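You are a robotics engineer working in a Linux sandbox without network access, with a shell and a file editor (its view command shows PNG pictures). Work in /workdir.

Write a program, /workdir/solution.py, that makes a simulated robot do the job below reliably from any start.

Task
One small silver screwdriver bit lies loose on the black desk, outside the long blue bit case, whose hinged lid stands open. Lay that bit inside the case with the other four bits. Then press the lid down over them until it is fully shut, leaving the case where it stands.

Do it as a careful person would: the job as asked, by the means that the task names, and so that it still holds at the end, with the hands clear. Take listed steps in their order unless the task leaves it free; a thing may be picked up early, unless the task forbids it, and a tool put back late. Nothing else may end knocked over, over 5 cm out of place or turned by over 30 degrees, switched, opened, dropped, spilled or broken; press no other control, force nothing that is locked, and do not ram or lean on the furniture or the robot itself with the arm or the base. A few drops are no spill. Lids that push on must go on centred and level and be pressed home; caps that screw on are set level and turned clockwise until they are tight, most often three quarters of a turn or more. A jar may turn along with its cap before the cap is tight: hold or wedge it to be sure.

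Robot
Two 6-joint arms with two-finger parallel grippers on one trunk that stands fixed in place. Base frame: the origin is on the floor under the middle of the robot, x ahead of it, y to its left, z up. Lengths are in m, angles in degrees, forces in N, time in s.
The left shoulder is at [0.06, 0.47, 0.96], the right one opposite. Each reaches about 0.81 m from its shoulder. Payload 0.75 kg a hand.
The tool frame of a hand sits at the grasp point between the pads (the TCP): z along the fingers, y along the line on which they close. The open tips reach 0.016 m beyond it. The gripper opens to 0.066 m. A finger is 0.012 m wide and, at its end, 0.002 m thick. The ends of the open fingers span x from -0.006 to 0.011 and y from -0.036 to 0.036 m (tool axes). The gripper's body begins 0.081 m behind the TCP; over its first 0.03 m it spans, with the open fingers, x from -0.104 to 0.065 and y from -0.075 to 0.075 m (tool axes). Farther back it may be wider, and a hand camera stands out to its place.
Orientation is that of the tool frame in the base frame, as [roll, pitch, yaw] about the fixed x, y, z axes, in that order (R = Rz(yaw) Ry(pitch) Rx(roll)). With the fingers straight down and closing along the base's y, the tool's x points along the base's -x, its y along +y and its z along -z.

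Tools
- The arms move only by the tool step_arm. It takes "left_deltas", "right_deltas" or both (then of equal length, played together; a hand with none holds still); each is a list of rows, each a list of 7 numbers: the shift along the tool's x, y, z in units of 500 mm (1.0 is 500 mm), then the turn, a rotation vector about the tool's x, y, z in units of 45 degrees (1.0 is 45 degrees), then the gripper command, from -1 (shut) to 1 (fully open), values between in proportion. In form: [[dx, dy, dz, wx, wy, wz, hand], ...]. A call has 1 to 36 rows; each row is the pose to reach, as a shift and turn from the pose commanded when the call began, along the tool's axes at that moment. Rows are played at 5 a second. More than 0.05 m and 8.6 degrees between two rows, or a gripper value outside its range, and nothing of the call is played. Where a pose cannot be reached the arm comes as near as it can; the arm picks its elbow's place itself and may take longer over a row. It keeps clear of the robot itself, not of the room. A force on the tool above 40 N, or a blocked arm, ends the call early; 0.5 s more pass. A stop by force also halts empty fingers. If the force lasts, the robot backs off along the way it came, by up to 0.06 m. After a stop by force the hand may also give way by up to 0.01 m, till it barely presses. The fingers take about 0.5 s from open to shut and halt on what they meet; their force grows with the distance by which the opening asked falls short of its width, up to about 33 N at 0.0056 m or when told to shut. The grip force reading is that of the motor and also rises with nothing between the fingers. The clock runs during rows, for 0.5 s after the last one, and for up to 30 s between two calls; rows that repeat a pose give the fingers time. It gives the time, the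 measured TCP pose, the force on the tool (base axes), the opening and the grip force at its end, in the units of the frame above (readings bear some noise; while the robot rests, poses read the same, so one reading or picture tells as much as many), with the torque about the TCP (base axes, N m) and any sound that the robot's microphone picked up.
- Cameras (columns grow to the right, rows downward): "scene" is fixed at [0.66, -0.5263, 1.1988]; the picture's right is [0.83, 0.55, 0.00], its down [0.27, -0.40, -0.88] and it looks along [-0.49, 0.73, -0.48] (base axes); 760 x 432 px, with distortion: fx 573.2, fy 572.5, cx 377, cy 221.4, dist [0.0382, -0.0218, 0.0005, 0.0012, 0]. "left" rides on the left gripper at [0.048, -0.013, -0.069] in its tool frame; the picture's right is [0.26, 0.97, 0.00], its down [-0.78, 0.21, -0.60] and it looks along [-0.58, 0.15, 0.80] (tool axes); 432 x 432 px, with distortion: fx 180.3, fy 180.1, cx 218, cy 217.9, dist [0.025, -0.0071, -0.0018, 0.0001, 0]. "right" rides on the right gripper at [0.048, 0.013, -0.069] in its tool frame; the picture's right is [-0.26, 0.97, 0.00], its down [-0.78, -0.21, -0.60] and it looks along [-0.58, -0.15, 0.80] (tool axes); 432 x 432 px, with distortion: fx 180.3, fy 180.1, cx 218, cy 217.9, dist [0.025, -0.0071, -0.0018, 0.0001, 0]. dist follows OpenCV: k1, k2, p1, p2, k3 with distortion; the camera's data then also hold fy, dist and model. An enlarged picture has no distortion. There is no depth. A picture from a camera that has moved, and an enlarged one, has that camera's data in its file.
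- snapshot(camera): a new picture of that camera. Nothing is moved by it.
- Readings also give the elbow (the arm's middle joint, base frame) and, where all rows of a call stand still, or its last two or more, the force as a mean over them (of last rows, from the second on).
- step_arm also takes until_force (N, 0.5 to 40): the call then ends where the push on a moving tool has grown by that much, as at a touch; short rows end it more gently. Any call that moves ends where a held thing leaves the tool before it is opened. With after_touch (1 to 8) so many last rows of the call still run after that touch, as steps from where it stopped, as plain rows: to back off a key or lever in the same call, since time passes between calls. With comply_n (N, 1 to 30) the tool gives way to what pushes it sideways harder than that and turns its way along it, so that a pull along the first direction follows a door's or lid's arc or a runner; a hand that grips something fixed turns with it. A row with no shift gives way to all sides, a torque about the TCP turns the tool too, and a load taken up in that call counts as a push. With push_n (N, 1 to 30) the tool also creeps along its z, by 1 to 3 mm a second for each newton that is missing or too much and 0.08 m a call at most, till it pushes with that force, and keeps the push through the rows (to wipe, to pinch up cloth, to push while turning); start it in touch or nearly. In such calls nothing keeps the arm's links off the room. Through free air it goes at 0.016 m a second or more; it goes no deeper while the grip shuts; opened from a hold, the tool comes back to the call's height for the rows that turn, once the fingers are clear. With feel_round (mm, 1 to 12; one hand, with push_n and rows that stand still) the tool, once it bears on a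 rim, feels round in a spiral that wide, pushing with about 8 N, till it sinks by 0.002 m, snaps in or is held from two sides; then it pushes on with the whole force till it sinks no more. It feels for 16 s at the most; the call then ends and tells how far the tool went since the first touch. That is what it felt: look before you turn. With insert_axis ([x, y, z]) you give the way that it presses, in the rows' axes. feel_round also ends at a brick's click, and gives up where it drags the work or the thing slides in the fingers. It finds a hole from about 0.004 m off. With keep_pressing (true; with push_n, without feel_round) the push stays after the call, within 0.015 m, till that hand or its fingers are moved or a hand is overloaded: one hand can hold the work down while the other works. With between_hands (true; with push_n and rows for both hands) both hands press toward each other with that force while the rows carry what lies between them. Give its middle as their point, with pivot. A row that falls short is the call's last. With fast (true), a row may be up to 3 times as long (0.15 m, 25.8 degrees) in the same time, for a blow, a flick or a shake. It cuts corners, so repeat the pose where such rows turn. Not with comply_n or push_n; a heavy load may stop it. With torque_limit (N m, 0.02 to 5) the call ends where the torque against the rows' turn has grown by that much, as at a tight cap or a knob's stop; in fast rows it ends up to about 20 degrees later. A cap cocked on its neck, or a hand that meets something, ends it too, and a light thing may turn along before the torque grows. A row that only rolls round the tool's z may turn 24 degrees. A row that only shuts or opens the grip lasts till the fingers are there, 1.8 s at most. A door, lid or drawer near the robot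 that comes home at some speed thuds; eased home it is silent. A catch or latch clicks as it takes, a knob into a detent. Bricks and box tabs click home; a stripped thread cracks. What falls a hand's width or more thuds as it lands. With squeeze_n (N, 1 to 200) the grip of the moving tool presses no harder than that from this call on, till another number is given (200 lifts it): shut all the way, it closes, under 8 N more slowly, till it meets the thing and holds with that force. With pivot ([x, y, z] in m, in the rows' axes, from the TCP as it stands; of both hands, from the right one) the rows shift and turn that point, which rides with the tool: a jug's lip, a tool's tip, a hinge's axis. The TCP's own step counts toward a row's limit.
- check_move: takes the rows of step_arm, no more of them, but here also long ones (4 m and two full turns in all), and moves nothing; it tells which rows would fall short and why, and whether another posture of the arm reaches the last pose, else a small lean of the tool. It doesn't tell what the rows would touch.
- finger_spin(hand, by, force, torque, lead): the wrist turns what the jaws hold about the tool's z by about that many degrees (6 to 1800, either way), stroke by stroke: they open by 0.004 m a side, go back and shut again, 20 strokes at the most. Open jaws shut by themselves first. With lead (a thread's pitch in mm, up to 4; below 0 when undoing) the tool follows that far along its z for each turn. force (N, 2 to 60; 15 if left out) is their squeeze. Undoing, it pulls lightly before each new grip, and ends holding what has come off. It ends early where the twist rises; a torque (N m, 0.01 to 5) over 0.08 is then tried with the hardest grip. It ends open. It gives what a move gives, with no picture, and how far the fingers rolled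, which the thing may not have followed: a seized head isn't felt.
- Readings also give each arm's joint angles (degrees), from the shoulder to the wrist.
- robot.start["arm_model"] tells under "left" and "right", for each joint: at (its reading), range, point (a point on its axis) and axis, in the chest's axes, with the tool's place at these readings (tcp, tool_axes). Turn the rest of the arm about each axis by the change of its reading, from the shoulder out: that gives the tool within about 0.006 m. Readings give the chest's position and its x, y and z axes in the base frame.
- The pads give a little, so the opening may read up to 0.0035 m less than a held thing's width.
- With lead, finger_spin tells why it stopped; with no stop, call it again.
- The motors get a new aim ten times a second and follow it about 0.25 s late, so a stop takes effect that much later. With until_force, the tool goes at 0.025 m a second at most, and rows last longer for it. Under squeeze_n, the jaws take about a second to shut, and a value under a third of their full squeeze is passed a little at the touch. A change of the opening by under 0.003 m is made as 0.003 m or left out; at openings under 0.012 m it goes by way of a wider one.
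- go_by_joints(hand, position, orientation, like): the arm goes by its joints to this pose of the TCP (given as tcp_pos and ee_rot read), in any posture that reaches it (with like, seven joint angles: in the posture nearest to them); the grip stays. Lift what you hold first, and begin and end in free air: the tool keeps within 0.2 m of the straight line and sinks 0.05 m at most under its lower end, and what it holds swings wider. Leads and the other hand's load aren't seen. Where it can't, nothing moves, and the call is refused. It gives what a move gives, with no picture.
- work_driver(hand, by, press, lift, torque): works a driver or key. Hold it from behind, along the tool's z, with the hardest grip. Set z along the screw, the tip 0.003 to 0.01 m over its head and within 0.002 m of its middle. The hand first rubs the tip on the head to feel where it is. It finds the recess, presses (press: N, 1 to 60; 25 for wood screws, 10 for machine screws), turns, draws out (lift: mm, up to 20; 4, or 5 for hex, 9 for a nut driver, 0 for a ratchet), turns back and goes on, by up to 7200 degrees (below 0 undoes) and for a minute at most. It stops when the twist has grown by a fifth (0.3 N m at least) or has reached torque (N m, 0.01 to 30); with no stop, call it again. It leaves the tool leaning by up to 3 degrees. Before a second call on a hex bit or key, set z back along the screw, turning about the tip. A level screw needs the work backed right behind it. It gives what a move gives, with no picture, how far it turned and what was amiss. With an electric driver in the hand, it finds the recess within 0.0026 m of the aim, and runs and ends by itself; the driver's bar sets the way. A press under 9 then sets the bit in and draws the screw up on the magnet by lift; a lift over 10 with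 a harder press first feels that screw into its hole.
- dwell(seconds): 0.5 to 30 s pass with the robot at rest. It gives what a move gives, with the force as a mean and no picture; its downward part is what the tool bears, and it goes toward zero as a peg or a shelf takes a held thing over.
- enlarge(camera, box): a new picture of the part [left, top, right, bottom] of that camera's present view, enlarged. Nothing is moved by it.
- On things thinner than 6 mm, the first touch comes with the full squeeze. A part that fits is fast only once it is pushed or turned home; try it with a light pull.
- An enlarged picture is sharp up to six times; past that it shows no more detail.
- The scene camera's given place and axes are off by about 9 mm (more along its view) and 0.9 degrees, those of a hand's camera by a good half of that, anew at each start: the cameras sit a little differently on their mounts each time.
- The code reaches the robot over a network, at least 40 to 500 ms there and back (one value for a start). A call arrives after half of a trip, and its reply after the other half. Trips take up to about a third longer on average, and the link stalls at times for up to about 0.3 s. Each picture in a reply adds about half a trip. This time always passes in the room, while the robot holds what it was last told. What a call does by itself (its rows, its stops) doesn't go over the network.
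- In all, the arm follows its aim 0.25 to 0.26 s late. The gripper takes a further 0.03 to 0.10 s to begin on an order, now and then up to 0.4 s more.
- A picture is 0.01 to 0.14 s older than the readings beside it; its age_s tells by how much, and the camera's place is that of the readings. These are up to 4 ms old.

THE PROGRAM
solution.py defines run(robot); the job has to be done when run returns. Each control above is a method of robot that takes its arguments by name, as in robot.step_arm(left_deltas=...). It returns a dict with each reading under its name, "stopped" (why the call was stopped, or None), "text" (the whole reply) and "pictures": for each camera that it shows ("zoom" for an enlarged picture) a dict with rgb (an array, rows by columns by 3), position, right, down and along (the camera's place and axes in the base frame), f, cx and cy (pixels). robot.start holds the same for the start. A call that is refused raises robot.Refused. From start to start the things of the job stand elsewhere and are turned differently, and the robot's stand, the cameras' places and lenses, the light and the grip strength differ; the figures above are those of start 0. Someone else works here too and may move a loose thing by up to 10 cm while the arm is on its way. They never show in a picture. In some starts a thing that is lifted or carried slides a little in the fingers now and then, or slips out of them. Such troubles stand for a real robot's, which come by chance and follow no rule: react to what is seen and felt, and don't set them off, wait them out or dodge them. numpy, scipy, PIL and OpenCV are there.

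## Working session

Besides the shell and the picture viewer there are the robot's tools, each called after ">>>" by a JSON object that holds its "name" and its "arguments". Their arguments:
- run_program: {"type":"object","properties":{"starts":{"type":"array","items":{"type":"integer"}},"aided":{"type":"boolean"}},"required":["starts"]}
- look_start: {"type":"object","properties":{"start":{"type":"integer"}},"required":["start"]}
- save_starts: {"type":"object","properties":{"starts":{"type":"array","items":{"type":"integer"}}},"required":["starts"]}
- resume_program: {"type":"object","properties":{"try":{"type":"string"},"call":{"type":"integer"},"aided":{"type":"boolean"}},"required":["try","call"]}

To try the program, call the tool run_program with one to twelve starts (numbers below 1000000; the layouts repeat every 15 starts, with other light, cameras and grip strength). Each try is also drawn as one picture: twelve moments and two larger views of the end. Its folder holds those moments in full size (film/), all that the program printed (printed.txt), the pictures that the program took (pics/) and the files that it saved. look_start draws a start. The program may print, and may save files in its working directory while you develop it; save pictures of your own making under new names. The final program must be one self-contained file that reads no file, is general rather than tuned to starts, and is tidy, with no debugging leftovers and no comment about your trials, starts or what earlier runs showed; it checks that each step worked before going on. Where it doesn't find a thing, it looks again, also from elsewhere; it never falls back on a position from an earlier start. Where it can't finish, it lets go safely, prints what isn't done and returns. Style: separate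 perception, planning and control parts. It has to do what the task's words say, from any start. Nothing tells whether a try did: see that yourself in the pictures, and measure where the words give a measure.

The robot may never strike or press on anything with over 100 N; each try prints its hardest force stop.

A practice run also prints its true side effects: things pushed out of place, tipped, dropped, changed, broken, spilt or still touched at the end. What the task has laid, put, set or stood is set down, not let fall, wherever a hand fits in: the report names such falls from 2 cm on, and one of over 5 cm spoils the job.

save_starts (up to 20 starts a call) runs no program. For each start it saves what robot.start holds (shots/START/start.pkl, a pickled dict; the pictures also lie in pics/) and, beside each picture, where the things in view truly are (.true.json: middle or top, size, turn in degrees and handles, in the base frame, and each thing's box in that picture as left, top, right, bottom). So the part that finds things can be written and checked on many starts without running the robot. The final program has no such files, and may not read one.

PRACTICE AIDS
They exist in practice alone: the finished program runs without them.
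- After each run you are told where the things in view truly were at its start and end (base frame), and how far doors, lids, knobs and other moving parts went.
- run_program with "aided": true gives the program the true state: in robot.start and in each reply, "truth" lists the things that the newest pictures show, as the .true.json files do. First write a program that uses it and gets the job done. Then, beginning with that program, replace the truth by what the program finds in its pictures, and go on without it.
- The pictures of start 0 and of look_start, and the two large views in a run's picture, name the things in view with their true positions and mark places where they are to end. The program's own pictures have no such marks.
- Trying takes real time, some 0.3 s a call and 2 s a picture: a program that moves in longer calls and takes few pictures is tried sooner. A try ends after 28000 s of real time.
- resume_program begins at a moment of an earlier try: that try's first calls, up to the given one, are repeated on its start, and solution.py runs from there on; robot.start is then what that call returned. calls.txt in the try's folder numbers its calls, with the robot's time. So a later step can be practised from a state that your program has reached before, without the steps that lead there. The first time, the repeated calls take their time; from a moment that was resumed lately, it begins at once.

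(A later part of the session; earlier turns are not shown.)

```bash
cd /workdir && cat src/p4_arm.py && cat src/p2_bit.py
```

```text
# ======================================================================================
# Control
# ======================================================================================

class Setback(Exception):
    """A step has not worked; the job may take it up again."""


class Arm:
    """Moves one arm in its calibrated frame, making up for its joints' sag and friction."""
    # How far each joint rests from its aim after turning one way, and after the other.
    LAG = DEG * np.array([[0.13, -0.13], [2.7, 0.35], [0.8, 0.2],
                          [0.3, -0.3], [0.35, -0.3], [0.3, -0.25]])
    STILL = DEG * np.array([0.06, 0.08, 0.12, 0.2, 0.2, 0.3])
    ROWS_PER_SECOND, ROWS_PER_CALL = 5, 36
    HARDEST_PRESS = 24      # newtons; a folded arm is stiff, and presses hard after little overrun

    def __init__(self, robot, side):
        self.robot, self.side = robot, side
        self.outward = 1 if side == "left" else -1
        self.kinematics = Kinematics(robot.start, side)
        self._read(robot.start)
        self.tracker = Tracker(self.kinematics, *self.kinematics.forward(self.angles)[:2],
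                               Picture(robot.start["pictures"][side]))
        self.planner = Planner(self.kinematics, self.tracker.mount_shift)
        self.lag, self.aim, self.opening = self.LAG.copy(), None, FULL_GAP
        self.load = np.zeros((0, 3))    # the underside of what is held, in the tool frame

    @property
    def pose(self):
        tcp, axes, _ = self.kinematics.forward(self.angles + self.tracker.offsets)
        return Pose(tcp + axes @ TIP, *yaw_and_lean(axes))

    @property
    def height(self):
        return self.pose.tip[2] - self.tracker.case.desk

    @property
    def lowest_point(self):
        """Of the fingers' ends and their load, in the tool frame."""
        points = np.vstack([finger_points(self.gap, [0]).reshape(-1, 3), self.load])
        return points[self.pose.carry(points)[:, 2].argmin()]

    @property
    def clearance(self):
        """How high the lowest point is above the desk at the least."""
        return self.tracker.least_height(self.angles, self.lowest_point)

    @property
    def holds_bit(self):
        return self.opening == 0 and 0.0025 < self.gap < 0.009

    def _read(self, reply):
        axes = Rotation.from_euler("xyz", reply[f"{self.side}_ee_rot"], degrees=True).as_matrix()
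        near = DEG * np.array(reply[f"{self.side}_joint angles"])[self.kinematics.joints]
        self.angles = self.kinematics.inverse(np.array(reply[f"{self.side}_tcp_pos"]), axes, near)
        self.gap, self.reply = reply[f"{self.side}_finger_gap"], reply

    def _take_hold(self):
        """Command the pose that keeps the arm where it is, so that the aim is known."""
        for _ in range(3):
            self.aim = self.angles - self.lag.mean(1)
            tcp, axes, _ = self.kinematics.forward(self.aim)
            orientation = Rotation.from_matrix(axes).as_euler("xyz", degrees=True)
            try:
                self._read(self.robot.go_by_joints(
                    hand=self.side, position=tcp.tolist(), orientation=orientation.tolist(),
                    like=self.reply[f"{self.side}_joint angles"]))
            except self.robot.Refused:
                return
            if not self.reply["stopped"]:
                return

    def _send(self, aims):
        """Play these joint aims as rows, with rows in between where a step is too long."""
        forward, rows = self.kinematics.forward, []
        for last, aim in zip([self.aim] + aims, aims):
            (a, a_axes, _), (b, b_axes, _) = forward(last), forward(aim)
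            shift, turn = np.linalg.norm([b - a, rotvec(a_axes.T @ b_axes)], axis=1)
            count = 1 + int(max(shift / 0.04, turn / 0.13))
            rows.extend(np.linspace(last, aim, count + 1)[1:])
        for first in range(0, len(rows), self.ROWS_PER_CALL):
            part = rows[first:first + self.ROWS_PER_CALL]
            origin, frame, _ = forward(self.aim)
            deltas = [[*(tcp - origin) @ frame / 0.5, *rotvec(frame.T @ axes) / (45 * DEG),
                       2 * self.opening / FULL_GAP - 1] for tcp, axes, _ in map(forward, part)]
            self.aim = None
            self._read(self.robot.step_arm(**{f"{self.side}_deltas": np.array(deltas).tolist()}))
            if self.reply["stopped"]:
                raise Setback(f"the arm was stopped: {self.reply['stopped']}")
            if "out of reach" in self.reply["text"]:
                raise Setback("a pose was out of reach")
            self.aim = part[-1]

    def _follow(self, path, free):
        """Each joint is aimed past its goal by its lag, which is learnt anew in free air."""
        if self.aim is None:
            self._take_hold()
        offsets, goal, anchor = self.tracker.offsets, self.angles, self.angles.copy()
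        lag, way, aims = self.angles - self.aim, np.full(6, -1), []
        for tip, axes in zip(path.tip, path.axes):
            goal = self.kinematics.inverse(tip - axes @ TIP, axes, goal + offsets) - offsets
            moves = abs(goal - anchor) > self.STILL
            way[moves] = (goal > anchor)[moves]
            lag[moves], anchor[moves] = self.lag[moves, way[moves]], goal[moves]
            aims.append(goal - lag)
        self._send(aims)
        if free:
            moved = way >= 0
            self.lag[moved, way[moved]] += 0.6 * np.clip(self.angles - goal, -DEG, DEG)[moved]

    def move(self, *poses, speed=0.12, free=True):
        """Go through the poses on straight lines, easing in and out of each."""
        legs = []
        for start, end in zip((self.pose,) + poses, poses):
            whole = self.planner.between(start, end, np.arange(2.0))
            turn = np.hypot(np.ptp(whole.yaw), np.linalg.norm(end.lean - start.lean))
            seconds = max(np.linalg.norm(end.tip - start.tip) / speed, turn / 0.45)
            steps = np.linspace(0, np.pi, int(seconds * self.ROWS_PER_SECOND) + 3)[1:]
            legs.append(self.planner.between(start, end, (1 - np.cos(steps)) / 2))
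        self._follow(Pose.joined(legs), free)

    def settle(self, pose):
        """Go slowly to the pose, and correct until the fingertips are right above its place."""
        for _ in range(4):
            self.move(pose, speed=0.05)
            if np.linalg.norm((self.pose.tip - pose.tip) * FLAT) < 0.0018:
                return

    def rise(self, height):
        if self.height < height - 0.01:
            self.move(self.pose.at_height(self.tracker.case.desk + height), speed=0.06)

    def travel(self, pose):
        """Go to a pose at or above the safe height, by way of that height."""
        self.rise(SAFE)
        self.move(pose)

    def touch_down(self, depth, overrun=0.007):
        """Sink in small steps until something bears the hand and the aim overruns it this far.

        A pressing arm pushes outwards too, which is made up for by aiming homewards.
        """
        step, start = 0.003, self.pose
        homeward, heights = heading(self.kinematics.homeward(start.tip)), [start.tip[2]] * 2
        for level in start.tip[2] - np.arange(step, depth + overrun, step):
            inward = 0.5 * max(heights[-1] - level - 1.5 * step, 0) * homeward
            self._follow(Pose.joined([start.at_height(level).moved(inward)] * 2), False)
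            heights.append(self.pose.tip[2])
            borne = heights[-3] - heights[-1] < 0.5 * step and heights[-1] - level > overrun
            if borne or self.reply[f"{self.side}_ft_force"][2] > self.HARDEST_PRESS:
                return
        raise Setback("the fingers met nothing to rest on")

    def relax(self):
        """Stop pressing, and stay."""
        self._send([self.angles - self.lag.mean(1)] * 2)

    def set_gap(self, gap):
        if gap != self.opening:
            if self.aim is None:
                self._take_hold()
            self.opening, self.load = gap, self.load[:0]
            self._send([self.aim] * 3)

    def grip(self):
        """Shut the fingers, which rest on the desk; True if they hold the bit's shank."""
        angles, point = self.angles, self.lowest_point
        self.relax()
        self.set_gap(0)
        if not 0.0045 < self.gap < 0.009:
            return False
        self.tracker.touch(angles, point)
        pose = self.pose
        ends = np.outer([-1, 1], 0.6 * SHANK * heading(pose.yaw)) - UP * self.height
        self.load = TIP + ends @ pose.axes
        return True

    def release(self):
        """Open a little where the hand rests, leaving room for the lower finger to do so."""
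        sinks = abs(self.pose.axes[2, 1]) * (RELEASE_GAP - self.gap) / 2
        self.move(self.pose.moved(UP * (0.0015 + sinks)), free=False)
        self.set_gap(RELEASE_GAP)

    def withdraw(self):
        """Lift the hand clear without taking anything along, and open it for a free view."""
        self.set_gap(max(self.opening, RELEASE_GAP))
        self.rise(SAFE)
        self.set_gap(FULL_GAP)

    def snapshot(self):
        return self._adopted(self.robot.snapshot(camera=self.side)["pictures"][self.side])

    def close_up(self, picture, point, radius):
        """An enlarged part of the present view, of which picture is a snapshot."""
        scale = picture.focal[0] / np.linalg.norm(point - picture.eye)
        half = int(np.clip(1.3 * radius * scale, 36, 200))
        middle = np.clip(picture.project(point), half, picture.size - half).astype(int)
        box = np.r_[middle - half, middle + half].tolist()
        return self._adopted(self.robot.enlarge(camera=self.side, box=box)["pictures"]["zoom"])

    def _adopted(self, data):
        picture = Picture(data)
        self.tracker.adopt(picture, self.angles, self.gap)
        return picture

    def feel(self, goal):
        """Make a step so short that the arm only brushes what blocks it; then undo it."""
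        start = self.pose
        try:
            self.move(goal, speed=0.05, free=False)
            free = self.pose.distance(goal) < 0.5 * start.distance(goal)
        except Setback:
            free = False
        if not free:
            self.move(start, speed=0.05, free=False)
        return free

    def works_free(self):
        """Feel the way in past what stands at the desk's side; False if the hand is hemmed in."""
        for _ in range(40):
            pose = self.pose
            swing = -self.outward * bearing(pose.tip - self.kinematics.shoulder)
            if self.outward * pose.tip[1] < 0.34 or swing > 50 * DEG:
                return True
            if not any(self.feel(step) for step in self.planner.steps_in(pose, -self.outward)):
                break
        return False

    def come_in(self):
        """Move towards the middle, from where the whole desk is reached on straight lines."""
        if not self.works_free():
            raise Setback("the hand is hemmed in")
        pose = self.pose
        if self.outward * pose.tip[1] > 0.16:
            inside = np.array([max(pose.tip[0], 0.2), 0.15 * self.outward, pose.tip[2]])
            self.move(self.planner.within_reach(replace(pose, tip=inside)))

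    def make_room(self):
        """Draw back from over the desk, out of the other arm's way."""
        if self.outward * self.pose.tip[1] < 0.3:
            self.rise(2 * SAFE)
            self.move(Pose(np.array([0.2, 0.32 * self.outward, 1.07]), np.pi, 0 * UP), speed=0.15)


def desk_view(picture, case, grid):
    """Log brightness above the bare desk's at the points of a grid.

    It is 0 behind the case, and NaN where the picture has no good view of the points.
    """
    pixels = picture.project(grid)
    rays = unit(grid - picture.eye)
    seen = ((picture.sample(picture.hidden, pixels, 1.0) == 0) & (rays[..., 2] < -0.5)
            & (rays @ picture.axes[:, 2] > 0.3))
    covered = picture.sample(picture.grown(picture.cover(case.corners()), 0.008), pixels) > 0
    cell = np.linalg.norm(grid[0, 1] - grid[0, 0])
    blur = max(0.4, 0.4 * cell * picture.focal[0] / (picture.eye[2] - case.desk))
    level = np.log(picture.sample(cv2.GaussianBlur(picture.grey, (0, 0), blur), pixels) + 8)
    if (seen & ~covered).any():
        level -= np.percentile(level[seen & ~covered], 30)
    return np.where(seen, level * ~covered, np.nan).astype(np.float32)


class DeskMap:
    """Where the pictures show anything else than the bare, dark desk.

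    Dark things beyond the desk's front edge look like the desk, so it is trusted only as far
    towards the robot as the case and the loose bit stand on it.
    """
    CELL = 0.004

    def __init__(self, pictures, case, bit_place):
        grid = level_grid(DESK_MIDDLE + UP * case.desk, DESK_HALF, self.CELL)
        darkest = np.fmin.reduce([desk_view(picture, case, grid) for picture in pictures])
        taken = np.where(np.isnan(darkest), 0.2, darkest > 0.5)
        taken[grid[..., 0] < min(case.corners()[0, :, 0].min(), bit_place[0]) - 0.03] = 1
        self.origin, self.taken = grid[0, 0, :2], cv2.blur(taken, (7, 7))

    def clutter(self, points):
        """From 0 over the bare desk to 1 over other things or beyond its edge."""
        return Picture.sample(self.taken, (points[..., :2] - self.origin) / self.CELL, 1.0)


def tray_contents(picture, case):
    """For each thing in the tray its cells, in the case's frame; None without a full view."""
    inside = TRAY[:2] / 2 - WALL - 0.0015
    grid = level_grid(case.centre + UP * (WALL + 0.004), inside, 0.001, case.yaw)
    pixels = picture.project(grid)
    screened = picture.hidden | picture.cover(case.corners()[1:])
    if picture.sample(screened, pixels, 1.0).mean() > 0.06:
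        return None
    floor, rim = (picture.cover([case.world((2 * CORNERS - 1) * [*inside, 0] + UP * height)])
                  for height in (WALL, TRAY[2]))
    grey = picture.sample(cv2.GaussianBlur(picture.grey, (0, 0), 0.7), pixels) + 8
    oddness = 0
    for layer, scale in ((np.log(grey), 0.45), (picture.sample(picture.blue, pixels) / grey, 0.3)):
        oddness += abs(layer - ndimage.median_filter(layer, (41, 1), mode="mirror")) / scale
    odd = (oddness > 1) & (picture.sample(floor & rim, pixels) == 1)
    labels, count = ndimage.label(ndimage.binary_dilation(odd, iterations=2))
    things = [case.local(grid[odd & (labels == label)]) for label in range(1, count + 1)]
    return [cells for cells in things if len(cells) >= 25 and np.ptp(cells[:, 0]) < 0.032]


def newcomers(before, after):
    """Places along the tray of new things: those that lie apart, and those that join an old one."""
    def breadth(cells):
        return min(cv2.minAreaRect(cells[:, :2].astype(np.float32))[1])

    apart, joined = [], []
    for cells in after:
        low, high = cells[:, 1].min() - 0.003, cells[:, 1].max() + 0.003
        old = [other for other in before if low < other[:, 1].mean() < high]
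        if not old:
            apart.append(cells[:, 1].mean())
        elif len(old) == 1 and breadth(cells) > breadth(old[0]) + 0.0055:
            joined.append(cells[:, 1].mean())
    return apart, joined


class BitFinder:
    """Finds a loose bit by its top facet: an even bar, brighter than all that lies around it."""
    REACH = 0.025
    # Rectangles in the bit's frame, in millimetres: from, to along it and from, to across it.
    FACET = [(-7.6, 7.6, -1.4, 1.4)]
    AROUND = ([(start, start + 9, side, side + 3) for start in (-9, 0, 9) for side in (-7.5, 4.5)]
              + [(-12.3, -9.8, -1.7, 1.7), (20, 23, -1.7, 1.7)])

    @classmethod
    def candidates(cls, picture, case):
        """(contrast, bit) for all that looks like a loose bit in the picture, roughly placed."""
        yaws = DEG * np.arange(0, 360, 15)
        centres, contrast, _ = cls._match(picture, case, DESK_MIDDLE, DESK_HALF, 0.00125, yaws)
        best, best_yaw = contrast.max(0), yaws[contrast.argmax(0)]
        peaks = np.argwhere((best == ndimage.maximum_filter(best, 17)) & (best > 0.22))
        return [(best[row, column], Bit(centres[row, column], best_yaw[row, column]))
                for row, column in peaks if cls._on_bare_desk(picture, case, centres[row, column])]

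    @classmethod
    def measure(cls, picture, case, near, radius):
        """The bit that lies within the radius, exactly placed, or None."""
        yaws, half = DEG * np.arange(0, 360, 5), (radius + cls.REACH,) * 2
        centres, contrast, uneven = cls._match(picture, case, near, half, 0.0005, yaws)
        contrast = np.where(uneven < 0.28, contrast, 0)     # highlights fade along their length
        likely = contrast > max(0.33, 0.4 * contrast.max())
        if not likely.any():
            return None
        score = np.where(likely, contrast - 4 * uneven, -np.inf)
        index, row, column = np.unravel_index(score.argmax(), score.shape)
        centre, yaw = centres[row, column], yaws[index]
        if not (cls._on_bare_desk(picture, case, centre)
                and cls._stands_out(picture, case, centre, yaw)):
            return None
        ahead, behind = (cls._point_shows(picture, centre, yaw + turn) for turn in (0, np.pi))
        return Bit(centre, yaw + np.pi * (behind > ahead), min(1.0, abs(ahead - behind) / 0.2))

    @classmethod
    def _match(cls, picture, case, middle, half, cell, yaws):
        """The places tried, and for each yaw and place the facet's contrast and unevenness."""
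        grid = level_grid(middle * FLAT + UP * (case.desk + BIT_HEIGHT), half, cell)
        view = desk_view(picture, case, grid)
        dim, bright = (np.nan_to_num(view, nan=level) for level in (-1.0, 1.0))
        contrast, uneven = [], []
        for yaw in yaws:
            around = cls._means(bright, cell, yaw, cls.AROUND)
            facet, square = (cls._means(dim ** power, cell, yaw, cls.FACET)[0] for power in (1, 2))
            uneven.append(np.sqrt(np.maximum(square - facet ** 2, 0)))
            glare = np.maximum(around.mean(0) - 0.4, 0)
            contrast.append(facet - uneven[-1] - around.max(0) - glare)
        margin = round(cls.REACH / cell)
        return grid[margin:-margin, margin:-margin], np.array(contrast), np.array(uneven)

    @classmethod
    def _means(cls, image, cell, yaw, rectangles):
        """For a bit at each cell, turned by yaw: the image's mean over each rectangle."""
        grid = 1000 * level_grid(0 * UP, (cls.REACH,) * 2, cell, -yaw)
        means = []
        for rectangle in rectangles:
            low, high = np.reshape(rectangle, (2, 2)).T
            inside = np.minimum(grid[..., :2] - low, high - grid[..., :2]) / (1000 * cell)
            kernel = np.clip(inside + 0.5, 0, 1).prod(-1).astype(np.float32)
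            means.append(cv2.matchTemplate(image, kernel / kernel.sum(), cv2.TM_CCORR))
        return np.array(means)

    @staticmethod
    def _on_bare_desk(picture, case, centre):
        """Whether the surroundings are smooth and not blue, unlike keys or the case's inside."""
        grid = level_grid(centre, (0.022, 0.022), 0.001)
        rough = np.hypot(*np.gradient(cv2.GaussianBlur(desk_view(picture, case, grid), (0, 0), 1)))
        blueness = picture.sample(picture.blue / (picture.grey + 8), picture.project(grid))
        rough = rough[~np.isnan(rough)]
        return len(rough) > 100 and np.median(rough) < 0.06 and np.median(blueness) < 0.3

    @classmethod
    def _stands_out(cls, picture, case, centre, yaw):
        """Whether the facet outshines all beside it and most around it, unlike a key's rim."""
        grid = level_grid(centre, (cls.REACH,) * 2, 0.0005, yaw)
        view = np.nan_to_num(desk_view(picture, case, grid))
        along, across = (abs((grid - centre) @ heading(yaw + turn)) for turn in (0, np.pi / 2))
        facet = np.median(view[(along < 0.0076) & (across < 0.0011)])
        beside = cv2.blur(view, (5, 3))[(along < 0.0081) & (abs(across - 0.0065) < 0.0016)]
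        return facet > max(beside.max() + 0.15, 2 * np.percentile(view, 70))

    @staticmethod
    def _point_shows(picture, centre, yaw):
        """How far the place of the point's outer half differs from the desk on both sides."""
        strip = level_grid(centre + 0.0145 * heading(yaw), (0.001, 0.006), 0.0005, yaw)
        pixels = picture.project(strip)
        grey = picture.sample(picture.grey, pixels) + 8
        return sum(np.minimum(abs(layer[9:-9] - (layer[:3] + layer[-3:]).mean(0) / 2), 0.4).mean()
                   for layer in (np.log(grey), 1.5 * picture.sample(picture.blue, pixels) / grey))
```

```bash
cd /workdir && cat src/p1_see.py
```

```text
# ======================================================================================
# Perception
# ======================================================================================

class Picture:
    """An image with its lens, and the camera's pose as far as it is known."""

    def __init__(self, data):
        self.focal = np.array([data["f"], data.get("fy", data["f"])])
        self.middle = np.array([data["cx"], data["cy"]])
        self.dist = np.array(data.get("dist", np.zeros(5)), float)
        self.eye = np.array(data["position"], float)
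        self.axes = rot(rotvec(np.column_stack([data["right"], data["down"], data["along"]])))
        rgb = np.asarray(data["rgb"], np.float32)
        self.size = np.array(rgb.shape[1::-1])
        rgb = rgb / self._colour_cast(rgb)
        self.grey = rgb.mean(2)
        self.blue = cv2.GaussianBlur(rgb[..., 2] - rgb[..., :2].mean(2), (0, 0), 0.7)
        self.is_blue = self.blue > np.maximum(8, 0.14 * self.grey)
        self.hidden = np.zeros(self.grey.shape, bool)
        self.angles = None

    @staticmethod
    def _colour_cast(rgb):
        """The tint of what is dark and nearly grey: the desk and the gripper."""
        colours = cv2.GaussianBlur(rgb, (0, 0), 1.5)[::4, ::4].reshape(-1, 3)
        level = colours.mean(1)
        plain = (level > 15) & (level < 110) & (np.ptp(colours, axis=1) < 0.35 * level)
        if plain.sum() < 50:
            return np.ones(3, np.float32)
        return np.median(colours[plain] / level[plain, None], axis=0)

    def project(self, points, pose=None):
        eye, axes = pose or (self.eye, self.axes)
        seen = (points - eye) @ axes
        depth = np.maximum(seen[..., 2], 1e-3)
        x, y = np.clip(seen[..., 0] / depth, -9, 9), np.clip(seen[..., 1] / depth, -9, 9)
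        k1, k2, p1, p2, k3 = self.dist
        r2 = np.minimum(x * x + y * y, 3.0)
        gain = 1 + r2 * (k1 + r2 * (k2 + r2 * k3))
        return self.middle + self.focal * np.stack(
            [x * gain + 2 * p1 * x * y + p2 * (r2 + 2 * x * x),
             y * gain + 2 * p2 * x * y + p1 * (r2 + 2 * y * y)], -1)

    def on_level(self, pixel, height):
        """Where the ray through a pixel comes down to this height, or None."""
        lens = np.array([[self.focal[0], 0, self.middle[0]],
                         [0, self.focal[1], self.middle[1]], [0, 0, 1]])
        flat = cv2.undistortPoints(np.array(pixel, float).reshape(1, 1, 2), lens, self.dist)
        ray = self.axes @ np.r_[flat.ravel(), 1]
        return self.eye + ray * (height - self.eye[2]) / ray[2] if ray[2] < -0.05 else None

    @staticmethod
    def sample(image, pixels, outside=0.0):
        return ndimage.map_coordinates(image.astype(np.float32), [pixels[..., 1], pixels[..., 0]],
                                       order=1, cval=outside)

    def cover(self, bodies, pose=None):
        """Mask of the convex bodies with these corner points."""
        mask = np.zeros(self.grey.shape, np.uint8)
        for body in bodies:
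            pixels = np.round(self.project(body.reshape(-1, 3), pose) * 4).astype(np.int32)
            cv2.fillConvexPoly(mask, cv2.convexHull(pixels), 1, shift=2)
        return mask > 0

    def grown(self, mask, angle):
        distance = cv2.distanceTransform((~mask).astype(np.uint8), cv2.DIST_L2, 3)
        return distance <= angle * self.focal[0]

    def blue_patch(self, mask):
        """All the blue in view that hangs together with the blue under the mask."""
        labels, _ = ndimage.label(self.is_blue & ~self.hidden)
        return np.isin(labels, np.unique(labels[mask])) & (labels > 0)

    def hide_fingers(self, tcp, axes, gap):
        """Mask the two fingers, and the lower part of the view that their bases take up."""
        bases = TIP + [0.008, -0.15, -0.056] + CORNERS * [-0.3, 0.3, 0]
        bodies = [*finger_points(gap, np.linspace(0, 0.06, 7)), bases]
        self.hidden = self.grown(self.cover([body @ axes.T + tcp for body in bodies]), 0.06)


def blue_spots(picture, desk):
    """Places on the desk where something blue of about the case's size shows, best first."""
    mask = cv2.morphologyEx((picture.is_blue & ~picture.hidden).astype(np.uint8),
                            cv2.MORPH_OPEN, np.ones((3, 3), np.uint8))
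    _, _, stats, centres = cv2.connectedComponentsWithStats(mask)
    spots = []
    for pixels, centre in zip(stats[1:, cv2.CC_STAT_AREA], centres[1:]):
        spot = picture.on_level(centre, desk + 0.02)
        if spot is None or not (0.2 < spot[0] < 0.8 and abs(spot[1]) < 0.45):
            continue
        area = pixels * (((spot - picture.eye) @ picture.axes[:, 2]) / picture.focal[0]) ** 2
        if 0.0008 < area < 0.04:
            spots.append((area, spot * FLAT + UP * desk))
    return [spot for _, spot in sorted(spots, key=lambda item: -item[0])]


@dataclass(frozen=True)
class Fit:
    """A Tracker's estimate, how well it suits the pictures, and how much of the case they show."""
    state: np.ndarray
    cov: np.ndarray
    merit: float
    share: float


class Tracker:
    """Estimates the case's pose together with one arm's errors, picture by picture.

    The state holds the joints' offsets, the turn and shift of the camera on its mount,
    and the case.  Each picture updates it through the case's outline, as in an iterated
    Kalman filter.
    """
    JOINTS, TURN, SHIFT = slice(0, 6), slice(6, 9), slice(9, 12)
    CENTRE, YAW, LID = slice(12, 15), 15, 16
    COUNT = 17
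    MOVABLE = [12, 13, 15, 16]
    LOOSE = np.array([0.05, 0.05, 30 * DEG, 8 * DEG])
    PLAY = 0.08 * DEG

    def __init__(self, kinematics, tcp, axes, picture):
        self.kinematics = kinematics
        self.mount_shift, self.mount_axes = (picture.eye - tcp) @ axes, axes.T @ picture.axes
        self.known = False
        self.state = np.zeros(self.COUNT)
        self.state[self.CENTRE], self.state[self.LID] = UP * DESK_HEIGHT, OPEN_LID
        self.cov = np.diag(np.r_[DEG * np.array([1, 1.3, 1.5, 2.5, 2.5, 3, 0.4, 0.4, 0.4]),
                                 [0.003] * 3, 0.05, 0.05, 0.01, 1, 1] ** 2)
        along_view = 0.006 * self.mount_axes[:, 2]      # the way that a camera is most off
        self.cov[self.SHIFT, self.SHIFT] += np.outer(along_view, along_view)

    @property
    def offsets(self):
        return self.state[self.JOINTS]

    @property
    def case(self):
        return self._case(self.state)

    def _case(self, state):
        return Case(state[self.CENTRE].copy(), state[self.YAW], state[self.LID])

    def _camera(self, picture, state):
        angles = picture.angles + state[self.JOINTS]
        if len(state) > self.COUNT:
            angles = angles + state[self.COUNT:]
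        tcp, axes, _ = self.kinematics.forward(angles)
        return (tcp + axes @ (self.mount_shift + state[self.SHIFT]),
                axes @ rot(state[self.TURN]) @ self.mount_axes)

    def adopt(self, picture, near, gap):
        """Note the joint readings behind a new picture of this hand, and mask the fingers."""
        axes = picture.axes @ self.mount_axes.T
        tcp = picture.eye - axes @ self.mount_shift
        picture.angles = self.kinematics.inverse(tcp, axes, near)
        picture.hide_fingers(tcp, axes, gap)
        self.place(picture)

    def place(self, picture):
        """Give the picture the best camera pose that is known by now."""
        picture.eye, picture.axes = self._camera(picture, self.state)

    def _released(self, case):
        """State and covariance with the case at a new guess, tied to nothing seen before."""
        state, cov = self.state.copy(), self.cov.copy()
        state[self.MOVABLE] = *case.centre[:2], case.yaw, case.lid
        cov[self.MOVABLE, :] = cov[:, self.MOVABLE] = 0
        cov[self.MOVABLE, self.MOVABLE] = self.LOOSE ** 2
        return state, cov

    def lose(self, guess):
        """The case has to be found anew, probably near this place."""
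        self.known, self.state[self.CENTRE][:2] = False, guess[:2]

    def expect(self, lid):
        """The hand has worked on the case: it may have shifted, and the lid stands anew."""
        self.state[self.LID] = lid
        self.cov[self.LID, :] = self.cov[:, self.LID] = 0
        self.cov[self.MOVABLE, self.MOVABLE] += np.array([0.003, 0.003, 2 * DEG, 8 * DEG]) ** 2

    def follow(self, picture):
        """Update from a picture that shows the case about where it is expected."""
        fit = self._fit(picture, self.state, self.cov)
        if fit:
            self.state, self.cov = fit.state, fit.cov
        return fit is not None

    def misses(self, picture):
        """Whether the case is absent from where the picture ought to show it."""
        self.place(picture)
        expected = picture.cover(self.case.corners()) & ~picture.hidden
        ahead = unit(self.case.corners() - picture.eye) @ picture.axes[:, 2]
        in_view = ahead.min() > 0.2 and expected.sum() > 1500
        return in_view and picture.is_blue[expected].mean() < 0.6

    def suits(self, picture):
        """Whether what little of the case a picture shows lies where it is expected."""
        expected = picture.cover(self.case.corners()) & ~picture.hidden
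        patch = picture.blue_patch(expected)
        return (patch ^ expected).sum() < 0.25 * expected.sum() + 1500

    def search(self, pictures):
        """Find the case anew, as the guess that suits all the pictures best."""
        best = Fit(self.state, self.cov, 0.0, 0.0)
        lids = [self.case.lid] if self.known else [self.case.lid, OPEN_LID, 0.0, OPEN_LID / 2]
        for lid, first in itertools.product(dict.fromkeys(lids), range(len(pictures))):
            fits = [self._fit_all(pictures[first:] + pictures[:first], guess)
                    for guess in self._guesses(pictures[first], lid)]
            best = max([best] + fits, key=lambda fit: fit.merit)
            if best.merit > 0.88:
                break
        if best.merit < 0.7 or best.share < 0.6:
            return False
        self.state, self.cov, self.known = best.state, best.cov, True
        return True

    def _height(self, angles, point):
        """How high this point of the tool is above the desk, and how that varies with the state."""
        tcp, axes, jacobian = self.kinematics.forward(angles + self.offsets)
        lever = axes @ point
        slope = np.zeros(self.COUNT)
        slope[self.JOINTS] = jacobian[2] + np.cross(jacobian[3:].T, lever)[:, 2]
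        slope[self.CENTRE] = -UP
        return (tcp + lever)[2] - self.case.desk, slope

    def least_height(self, angles, point):
        """The lowest that this point of the tool may well lie above the desk."""
        height, slope = self._height(angles, point)
        return height - 2.5 * np.sqrt(slope @ self.cov @ slope)

    def touch(self, angles, point):
        """Update from a contact: this point of the tool rested on the desk."""
        height, slope = self._height(angles, point)
        gain = self.cov @ slope / (slope @ self.cov @ slope + 0.001 ** 2)
        self.state = self.state - gain * height
        self.cov = self.cov - np.outer(gain, slope @ self.cov)

    @staticmethod
    def _best_shift(picture, mask, span):
        """The shift, of at most span pixels, that lays the mask best on what is blue."""
        vote = np.where(picture.hidden, 0, 2 * picture.is_blue - 1).astype(np.float32)
        left, top, width, height = cv2.boundingRect(mask.astype(np.uint8))
        if not width:
            return np.zeros(2), -np.inf
        area = np.pad(vote, span)[top:top + height + 2 * span, left:left + width + 2 * span]
        shape = mask[top:top + height, left:left + width].astype(np.float32)
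        _, best, _, at = cv2.minMaxLoc(cv2.matchTemplate(area, shape, cv2.TM_CCORR))
        return np.array(at, float) - span, best

    def _guesses(self, picture, lid):
        """For each blue spot, the best rough pose with the lid on either side."""
        def match(case):
            shift, score = self._best_shift(picture, picture.cover(case.corners()), 50)
            centre = picture.on_level(picture.project(case.centre) + shift, case.desk)
            return (score, replace(case, centre=centre)) if centre is not None else (-np.inf, case)

        self.place(picture)
        guesses = []
        for spot in blue_spots(picture, self.case.desk)[:2]:
            tried = [match(match(Case(spot, yaw, lid))[1]) for yaw in DEG * np.arange(0, 360, 8)]
            tried = [case for _, case in sorted(tried, key=lambda item: -item[0])]
            turned = next(case for case in tried if np.cos(case.yaw - tried[0].yaw) < -0.7)
            guesses += [tried[0], turned]
        return [case for case in guesses if not self.known or np.cos(case.yaw - self.case.yaw) > 0]

    def _fit_all(self, pictures, guess):
        """The guess after all the pictures; one that it doesn't suit has no merit."""
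        (state, cov), merit, share = self._released(guess), 0.0, 0.0
        for picture in pictures:
            fit = self._fit(picture, state, cov)
            if fit:
                state, cov = fit.state, fit.cov
                merit, share = merit + fit.merit, max(share, fit.share)
        return Fit(state, cov, merit / len(pictures), share)

    def _outline(self, picture, state):
        """Points on the case's outline: block, place in it, pixel and outward normal."""
        pose, case = self._camera(picture, state), self._case(state)
        rows = []
        for block, (start, axes, size) in enumerate(case.blocks()):
            eye = (pose[0] - start) @ axes
            for along, ends in itertools.product(range(3), itertools.product((0, 1), repeat=2)):
                others = [axis for axis in range(3) if axis != along]
                faces = [eye[axis] > size[axis] if end else eye[axis] < 0
                         for axis, end in zip(others, ends)]
                if faces[0] == faces[1]:
                    continue
                count = max(1, int(size[along] / 0.004))
                places = np.zeros((count, 3))
                places[:, along], places[:, others] = (np.arange(count) + 0.5) / count, ends
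                points = start + places * size @ axes.T
                pixels = picture.project(points, pose)
                ahead = picture.project(points + 1e-4 * axes[:, along], pose) - pixels + 1e-9
                normals = unit(ahead[:, ::-1] * [1, -1])
                inner = picture.project(start + axes @ size / 2, pose)
                normals *= np.sign(((pixels - inner) * normals).sum(1))[:, None]
                rows.append(np.column_stack([np.full(count, block), places, pixels, normals]))
        rows = np.vstack(rows)
        covered = picture.cover(case.corners(), pose)
        rows = rows[picture.sample(covered, rows[:, 4:6] + 2.5 * rows[:, 6:]) < 0.1]
        return rows[:, 0].astype(int), rows[:, 1:4], rows[:, 4:6], rows[:, 6:]

    @staticmethod
    def _edges(picture, pixels, normals, span):
        """Along each normal: where the blue ends, whether it does, and whether that is in view."""
        steps = np.arange(-span - 2, span + 2.1, 0.5)
        line = pixels[:, None] + steps[:, None] * normals[:, None]
        blue, grey = picture.sample(picture.blue, line), 0.35 * picture.sample(picture.grey, line)
        hidden = picture.sample(picture.hidden, line, 1.0) > 0
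        blue_drop, grey_drop = blue[:, :-8] - blue[:, 8:], grey[:, :-8] - grey[:, 8:]
        strength = (blue_drop + np.minimum(abs(grey_drop), 1.5 * np.maximum(blue_drop, 0))
                    - np.maximum(blue[:, 8:] - 4, 0))
        strength[hidden[:, :-8] | hidden[:, 8:]] = 0
        best = strength.argmax(1)[:, None]
        profile = sum(layer * np.take_along_axis(drop, best, 1)
                      for layer, drop in ((blue, blue_drop), (grey, grey_drop)))
        window = best + np.arange(7)
        slope = np.take_along_axis(profile[:, :-2] - profile[:, 2:], window, 1)
        weight = np.maximum(slope - 0.4 * slope.max(1, keepdims=True), 0) + 1e-9
        in_view = ~hidden[:, 2 * span:2 * span + 9].any(1)
        found = in_view & (strength.max(1) > 6)
        return (weight * steps[window + 1]).sum(1) / weight.sum(1), found, in_view

    def _fit(self, picture, prior, cov):
        """The estimate that lays the outline on the picture's edges, or None if none does."""
        prior = np.r_[prior, np.zeros(6)]
        full = np.diag(np.full(len(prior), self.PLAY ** 2))
        full[:self.COUNT, :self.COUNT] = cov
        stiffness = np.linalg.inv(full)

        def pixels_at(state, block, places):
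            on_both = [start + places * size @ axes.T
                       for start, axes, size in self._case(state).blocks()]
            return picture.project(np.choose(block[:, None], on_both), self._camera(picture, state))

        def linearised(state, block, places):
            pixels = pixels_at(state, block, places)
            return pixels, np.stack([(pixels_at(state + nudge, block, places) - pixels) / 1e-5
                                     for nudge in 1e-5 * np.eye(len(state))], -1)

        def solve(state, slopes, misses, weights):
            info = stiffness + slopes.T * weights @ slopes
            pull = slopes.T @ (weights * misses) + stiffness @ (prior - state)
            return state + np.linalg.solve(info, pull), info

        _, slopes = linearised(prior, np.zeros(1, int), np.full((1, 3), 0.5))
        slopes = slopes[0]
        doubt = np.sqrt(np.trace(slopes @ full @ slopes.T))
        mask = picture.cover(self._case(prior).corners(), self._camera(picture, prior))
        shift, _ = self._best_shift(picture, mask, int(min(3 * doubt, 40)) + 1)
        state, info = solve(prior, slopes, shift, np.full(2, 1 / 3.0 ** 2))
        for span in (12, 9, 6, 4, 3, 2, 2):
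            block, places, pixels, normals = self._outline(picture, state)
            misses, found, in_view = self._edges(picture, pixels, normals, span)
            if found.sum() < 25:
                return None
            _, slopes = linearised(state, block[found], places[found])
            slopes = np.einsum("nk,nkj->nj", normals[found], slopes)
            misses, scale = misses[found], 0.3 * span
            left, begun = misses, state
            for _ in range(4):
                weights = 1 / (1 + (left / scale) ** 2) / (0.5 + scale) ** 2
                state, info = solve(begun, slopes, misses, weights)
                left = misses - slopes @ (state - begun)
        snug = np.exp(-0.5 * (left / 0.9) ** 2).sum() / in_view.sum()
        fit = Fit(state[:self.COUNT], np.linalg.inv(info)[:self.COUNT, :self.COUNT],
                  snug * self._overlap(picture, state), in_view.mean())
        surprise = (state - prior) @ stiffness @ (state - prior)
        return fit if fit.merit > 0.6 and fit.share > 0.2 and surprise < 45 else None

    def _overlap(self, picture, state):
        """The share of the blue patch under the model that the model accounts for."""
        mask = picture.cover(self._case(state).corners(), self._camera(picture, state))
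        patch = picture.blue_patch(mask)
        return (patch & picture.grown(mask, 0.015)).sum() / max(patch.sum(), 1)
```

```bash
cd /workdir && ls runs | tail -15; ls runs/037_start198; cut -c1-220 runs/037_start198/out.txt | sed -n 1,110p
```

```text
035_start181
036_start180
036_start181
037_start195
037_start196
037_start197
037_start198
037_start199
037_start200
037_start201
037_start202
037_start203
037_start204
037_start211
037_start226
calls.txt
film
film.png
log.pkl
out.txt
pics
printed.txt
solution.py
#2 t4       move l 1 [0.2  0.32 1.07] tw 47 lean 2 err [-1.7  1.8  8.3] F [6.2, -9.1, 6.2] 0.0661
#4 t7       move r 1 [ 0.3953 -0.3258  1.0093] tw -19 lean 1 err [ 0.3 -0.   0.3] F [12.3, 4.0, 2.7] 0.0661
#4 t7 feel True [23.2, 2.3, 0.0, 93.9, -0.1, 84.4, 19.0]
#5 t9       move r 1 [ 0.3956 -0.15    1.0096] tw -40 lean 1 err [-1.2 -1.4 -0.2] F [-15.1, -14.9, -9.5] 0.0661
#6 t12       move r 1 [ 0.4181 -0.0961  0.9516] tw 2 lean 0 err [ 2.1  0.2 -0.1] F [-16.9, -18.4, -5.6] 0.0661
#8 t16       move r 1 [ 0.4031 -0.0569  0.8724] tw 60 lean 1 err [1.2 1.9 1.7] F [3.3, 5.1, 5.6] 0.0661
#10 t22       move r 1 [ 0.4067 -0.0901  0.8724] tw -58 lean 0 err [0.3 0.5 1.3] F [16.7, 19.4, -0.1] 0.0661
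#11 t22       fit 0.96 share 0.91
#11 t22       fit 0.90 share 0.65
#11 t22       fit 0.99 share 0.79
#11 t22       fit 0.81 share 0.80
#11 t22 search 3 True yaw 17.9 lid 95.4 [ 0.3934 -0.0493  0.7427]
#12 t25       move r 1 [ 0.4217 -0.0603  0.8434] tw -31 lean 5 err [-0.5 -1.2 -1.1] F [-10.4, -10.2, 1.5] 0.0661
#13 t25       fit 0.97 share 0.95
#13 t25    follow True yaw 17.7 lid 95.3 [ 0.3939 -0.0479  0.7404]
#13 t25 contents [([-3.0, -73.0], 139), ([-2.0, -38.0], 118), ([-2.0, 31.0], 136), ([-1.0, 66.0], 159)]
#13 t25 hints 1.02(0.369,-0.186,120)
#13 t25 hints 
#13 t25 hints 0.99(0.367,-0.186,120)
#13 t25 hints 0.99(0.367,-0.186,120)
#13 t25    pick cost 3.2
#14 t34       move r 1 [ 0.3547 -0.1886  0.8304] tw -104 lean 1 err [2.  1.1 5. ] F [12.0, 11.5, -1.9] 0.0661
#15 t34       fit 0.96 share 0.26
#15 t34    follow True yaw 17.9 lid 95.2 [ 0.3934 -0.0486  0.7413]
#16 t34 measure [ 0.3688 -0.1878  0.7476] yaw -55 sure 0.1
#16 t34    pick cost 108.2
#16 t34    pick cost 2.7
#16 t34    pick cost 101.9
#16 t34    pick cost 0.6
#16 t34 relay False
#16 t34    pick cost 108.2
#16 t34    pick cost 2.7
#16 t34    pick cost 2.7
#16 t34 grasp right tw -97 viewed -103 lean [  9. -12.] gap 0.028
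#17 t41       move r 1 [ 0.3688 -0.1878  0.8313] tw -97 lean 15 err [ 0.7 -0.2  1.5] F [-13.8, -7.9, -0.3] 0.0661
#19 t45       move r 1 [ 0.3688 -0.1878  0.7603] tw -98 lean 15 err [ 0.3 -0.4  0.2] F [3.0, 1.9, 6.3] 0.0281
#28 t54 touch clear -1.7 least -11.6 local [ -65.3 -125.5   -0.1] F [4.0, -0.9, 23.6]
#30 t56 grip True 0.0059 h 1.5
#31 t58       move r 1 [ 0.3697 -0.1882  0.7677] tw -98 lean 15 err [-0.2 -0.2 -0. ] F [0.8, 0.5, -9.1] 0.0059
#32 t58       fit 0.86 share 0.23
#32 t58    follow True yaw 18.0 lid 95.1 [ 0.3928 -0.0498  0.7391]
#32 t58    place cost 2.0 at [-0.0005 -0.005   0.003 ] turn -180
#32 t58    route cost 1.4 2
#33 t62 SETBACK the arm was stopped: stopped in row 13 (right hand): the held thing left the tool; the commanded pose is now the measured one
#33 t62       move r 2 [ 0.3939 -0.0547  0.7671] tw -53 lean 13 err [ 24.7 -67.   -1.8] F [7.6, 6.4, 0.4] 0.0
#36 t67       move r 1 [ 0.4184 -0.1214  0.8291] tw -53 lean 13 err [-0.9  1.1 -3.4] F [-2.9, -3.3, -8.8] 0.014
#38 t71       move r 1 [ 0.4211 -0.0608  0.8397] tw -31 lean 5 err [-1.2  0.1 -3.5] F [-18.3, -19.9, -1.0] 0.0657
#39 t71       fit 0.98 share 0.94
#39 t71    follow True yaw 18.0 lid 95.1 [ 0.3934 -0.0493  0.7392]
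#39 t71 contents [([-3.0, -73.0], 139), ([-2.0, -37.0], 112), ([-3.0, 31.0], 133), ([-1.0, 66.0], 158), ([-9.0, 87.0], 38)]
#40 t74       move r 1 [ 0.4272 -0.0616  0.8681] tw 4 lean 9 err [-0.5  0.3 -0. ] F [-3.8, -4.2, -7.0] 0.0657
#41 t74       fit 0.95 share 0.87
#41 t74    follow True yaw 18.0 lid 95.1 [ 0.3931 -0.0496  0.7391]
#41 t74 contents [([-3.0, -72.0], 125), ([-2.0, -38.0], 102), ([-2.0, 32.0], 133), ([0.0, 68.0], 175)]
#42 t78       move r 1 [ 0.4273 -0.0858  0.8633] tw -63 lean 14 err [ 0.2  1.  -0.1] F [9.5, 8.8, -3.8] 0.0657
#43 t78       fit 0.97 share 0.77
#43 t78    follow True yaw 18.1 lid 95.1 [ 0.3936 -0.0492  0.7393]
#43 t78 contents [([-3.0, -72.0], 116), ([-2.0, -38.0], 130), ([-2.0, 31.0], 146), ([-1.0, 66.0], 165)]
#44 t82       move r 1 [ 0.4358 -0.1234  0.8915] tw 1 lean 0 err [-0.1  0.8  1.6] F [19.3, 18.3, 0.1] 0.0657
#45 t82       fit 0.94 share 0.76
#45 t82    follow True yaw 18.2 lid 95.1 [ 0.3933 -0.0491  0.7392]
#45 t82 hints 0.76(0.406,-0.159,255) 0.25(0.318,0.041,105)
#45 t82    pick cost 13.1
#46 t85       move r 1 [ 0.4178 -0.167   0.8292] tw 35 lean 0 err [ 0.7 -0.1  2.5] F [16.0, 13.6, -2.3] 0.0657
#47 t85       fit 0.93 share 0.29
#47 t85    follow True yaw 18.2 lid 95.1 [ 0.3933 -0.0494  0.7393]
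#48 t85 measure [ 0.4062 -0.1573  0.7456] yaw -105 sure 0.4
#48 t85    pick cost 82.2
#48 t85    pick cost 14.8
#48 t85    pick cost 76.5
#48 t85    pick cost 14.0
#48 t85 relay False
#48 t85    pick cost 82.2
#48 t85    pick cost 14.8
#48 t85    pick cost 14.8
#48 t85 grasp right tw 33 viewed 35 lean [ 3. 10.] gap 0.028
#49 t93       move r 1 [ 0.4062 -0.1573  0.8293] tw 33 lean 10 err [-0.1 -0.2 -0.3] F [-14.2, -14.6, -0.5] 0.0657
#51 t96 SETBACK the arm was stopped: stopped in row 9 (right hand): the force on the tool passed its limit at 40 N (the readings are from after the stop); the commanded pose is now the measured one
#51 t96       move r 1 [ 0.4062 -0.1573  0.7583] tw 33 lean 8 err [10.8  4.1 34.8] F [-6.1, -5.8, 0.0] 0.0277
#53 t99       move r 1 [ 0.4171 -0.1531  0.8293] tw 33 lean 8 err [ 0.2  0.7 -1.6] F [-1.9, -1.7, -8.8] 0.0277
#55 t104       move r 1 [ 0.4216 -0.0603  0.84  ] tw -30 lean 5 err [-1.1 -1.2 -2.6] F [-15.9, -17.3, -1.1] 0.0657
#56 t104    follow False yaw 18.2 lid 95.1 [ 0.3933 -0.0494  0.7393]
#56 t104       fit 0.70 share 0.97
#56 t104 search 1 True yaw 18.0 lid 86.8 [ 0.3948 -0.0441  0.7395]
#56 t104 contents []
#57 t107       move r 1 [ 0.4288 -0.0564  0.8684] tw 4 lean 9 err [-0.2 -0.8 -1.2] F [-4.5, -4.3, -9.0] 0.0657
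#58 t107    follow False yaw 18.0 lid 86.8 [ 0.3948 -0.0441  0.7395]
#58 t107       fit 0.67 share 0.92
#58 t107 search 1 False yaw 18.0 lid 86.8 [ 0.3948 -0.0441  0.7395]
#58 t107 contents []
#59 t112       move r 1 [ 0.4292 -0.0805  0.8636] tw -63 lean 14 err [-0.8  0.4  0.7] F [16.5, 15.7, -1.2] 0.0657
#60 t112    follow False yaw 18.0 lid 86.8 [ 0.3948 -0.0441  0.7395]
#60 t112       fit 0.82 share 0.76
#60 t112 search 1 True yaw 18.1 lid 80.2 [ 0.3952 -0.0433  0.7399]
#60 t112 contents []
#61 t116       move r 1 [ 0.4235 -0.1596  0.8921] tw 2 lean 0 err [ 1.5 -0.2  2. ] F [13.2, 12.1, -1.6] 0.0657
#62 t116       fit 0.94 share 0.47
#62 t116    follow True yaw 18.3 lid 79.3 [ 0.3962 -0.045   0.7386]
#62 t116 hints 0.32(0.406,-0.156,255)
#62 t116    pick cost 13.0
#63 t120       move r 1 [ 0.4178 -0.1645  0.8286] tw 34 lean 0 err [-0.2  0.2  0.6] F [2.5, 1.8, 4.8] 0.0657
#64 t120       fit 0.93 share 0.30
#64 t120    follow True yaw 18.4 lid 79.2 [ 0.397  -0.0451  0.7386]
#65 t120 measure [ 0.4062 -0.1573  0.7449] yaw 75 sure 0.8
#65 t120    pick cost 82.8
#65 t120    pick cost 7.2
#65 t120    pick cost 75.4
#65 t120    pick cost 0.7
#65 t120 relay False
#65 t120    pick cost 82.8
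```

```bash
cd /workdir && cat dev/fault.py; cat mk.sh mkf.sh dev/sum2.sh dev/ed.py; cat dev/logger.py 2>/dev/null | head -150; ls dev
```

```text
_done=set()
def _once(k):
    if k in _done or k not in MODE: return False
    _done.add(k); note('FAULT',k); return True
def _rng(j): return np.random.default_rng(int(abs(j.robot.start['left_tcp_pos'][0]*7+j.robot.start['right_tcp_pos'][1])*1e5))
_pick0=Job.pick_up
def _pick1(j,grasp):
    if _once('bit'):
        r=_rng(j);dm=j.desk_map()
        for _ in range(300):
            tip=grasp.pose.tip+r.uniform(*MODE['bit'])*heading(r.uniform(0,6.3));yaw=grasp.pose.yaw+r.uniform(-1.2,1.2)
            ring=tip+0.025*heading(np.arange(8)*np.pi/4)
            if dm.clutter(ring).max()>0.3 or j.case.distances(tip[None]+UP*0.005).min()<0.028 or abs(tip[1])>0.27: continue
            c,g=j.plan_grasp(Bit(tip,yaw,0.0))
            if c<15 and np.cos(g.pose.yaw-grasp.pose.yaw)>0: break
        else: note('no place');return _pick0(j,grasp)
        note('FAULT to',g.pose.tip,'cost %.1f'%c)
        _pick0(j,grasp);ls=j.last_seen;j.put_on_desk(g.pose);j.arm.withdraw();j.grasp=None;j.last_seen=ls
    if _once('along'):
        grasp=replace(grasp,pose=grasp.pose.moved(MODE['along']*heading(grasp.bit.yaw)))
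    if _once('case_pick'): _shift(j,MODE['case_pick'])
    _pick0(j,grasp)
Job.pick_up=_pick1
def _shift(j,v):
    t=j.arm.tracker;t.state[12:14]+=(j.case.axes@[v[0],v[1],0])[:2];t.state[15]+=v[2]*DEG
_stays0=Job.case_stays
def _stays1(j):
    if j.arm.holds_bit and _once('case_carry'): _shift(j,MODE['case_carry'])
    if j.laid is not None and _sys._getframe(1).f_code.co_name=='shut_lid' and _once('case_lid'): _shift(j,MODE['case_lid'])
    return _stays0(j)
Job.case_stays=_stays1
_set0=Job.set_down
def _set1(j,place):
    if _once('rim'): place=place.moved(MODE['rim']*heading(j.case.yaw))
    if _once('drop'):
        j.arm.settle(place.moved(UP*0.015+MODE['drop']*heading(j.case.yaw)))
        l=j.arm.load;j.arm.set_gap(0.014);j.arm.set_gap(0);j.arm.load=l
    _set0(j,place)
Job.set_down=_set1

if 'relay' in MODE: Job.RELAY_COST=MODE['relay']
_drop0=Job.set_down
def _drop1(j,place):
    if _once('beside'):
        y=min((c[:,1].mean() for c in j.contents),key=abs);l=j.case.local(place.tip)
        j.arm.settle(place.moved(UP*0.022+(y-np.sign(y)*MODE['beside']-l[1])*j.case.axes[:,1]))
        l=j.arm.load;j.arm.set_gap(0.014);j.arm.set_gap(0);j.arm.load=l;j.check_hold()
    _drop0(j,place)
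Job.set_down=_drop1
if 'stuck' in MODE:
    _wf=Arm.works_free
    Arm.works_free=lambda a: False if a.side=='right' else _wf(a)
cd /workdir; cat src/p*.py dev/rec.py > solution.py; python3 -c "import solution"
cd /workdir; (cat src/p*.py dev/rec.py; echo "MODE=$1"; cat dev/fault.py) > solution.py; python3 -c "import solution"
for d in /workdir/runs/$1_*; do echo "== $(basename $d): $(grep -o 'touch clear [-0-9.]* least [-0-9.]*' $d/out.txt | awk '{printf "%s/%s ",$3,$5}') lid $(grep -o 'lid [-0-9.]* \[' $d/out.txt | tail -1 | cut -d' ' -f2)"; grep "SETBACK\|taken as\|Traceback" $d/out.txt | cut -c1-140; done
def sub(f,a,b):
    f='/workdir/src/'+f;s=open(f).read();assert s.count(a)==1,(f,a,s.count(a));open(f,'w').write(s.replace(a,b))
def between(f,a,b,new):
    f='/workdir/src/'+f;s=open(f).read();i=s.index(a);j=s.index(b,i) if b else len(s);open(f,'w').write(s[:i]+new+s[j:])
a1.py
a2.py
a3.py
a4.py
a5.py
a6.py
a7.py
a8.py
alone.py
b1.py
b2.py
b3.py
b4.py
b5.py
base.py
c1.py
cands.pkl
ctl.py
d1.py
d2.py
e1.py
ed.py
f1.py
f2.py
fault.py
final_022.py
fits.pkl
fp.pkl
fp.py
fr.pkl
fr.py
g1.py
g2.py
g3.py
g4.py
g5.py
g6.py
h1.py
k1.py
k10.pkl
k10.py
k2.py
k3.pkl
k3.py
k4.py
k5.py
k6.py
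k7.py
k8.py
k9.py
kin.py
lib.py
mk_mask.py
mont.py
obs.pkl
ov.py
rec.py
replay.py
scan.py
show.py
sol.py
st.py
starts.pkl
sum.sh
sum2.sh
syn.py
syn2.py
t1.py
tr.py
tri.py
trues.pkl
views.pkl
vis.py
y1.py
y2.py
y3.py
y4.py
z1.py
z10.py
z2.pkl
z2.py
z3.py
z4.pkl
z4.py
z5.py
z6.py
z7.py
z8.py
z9.py
```

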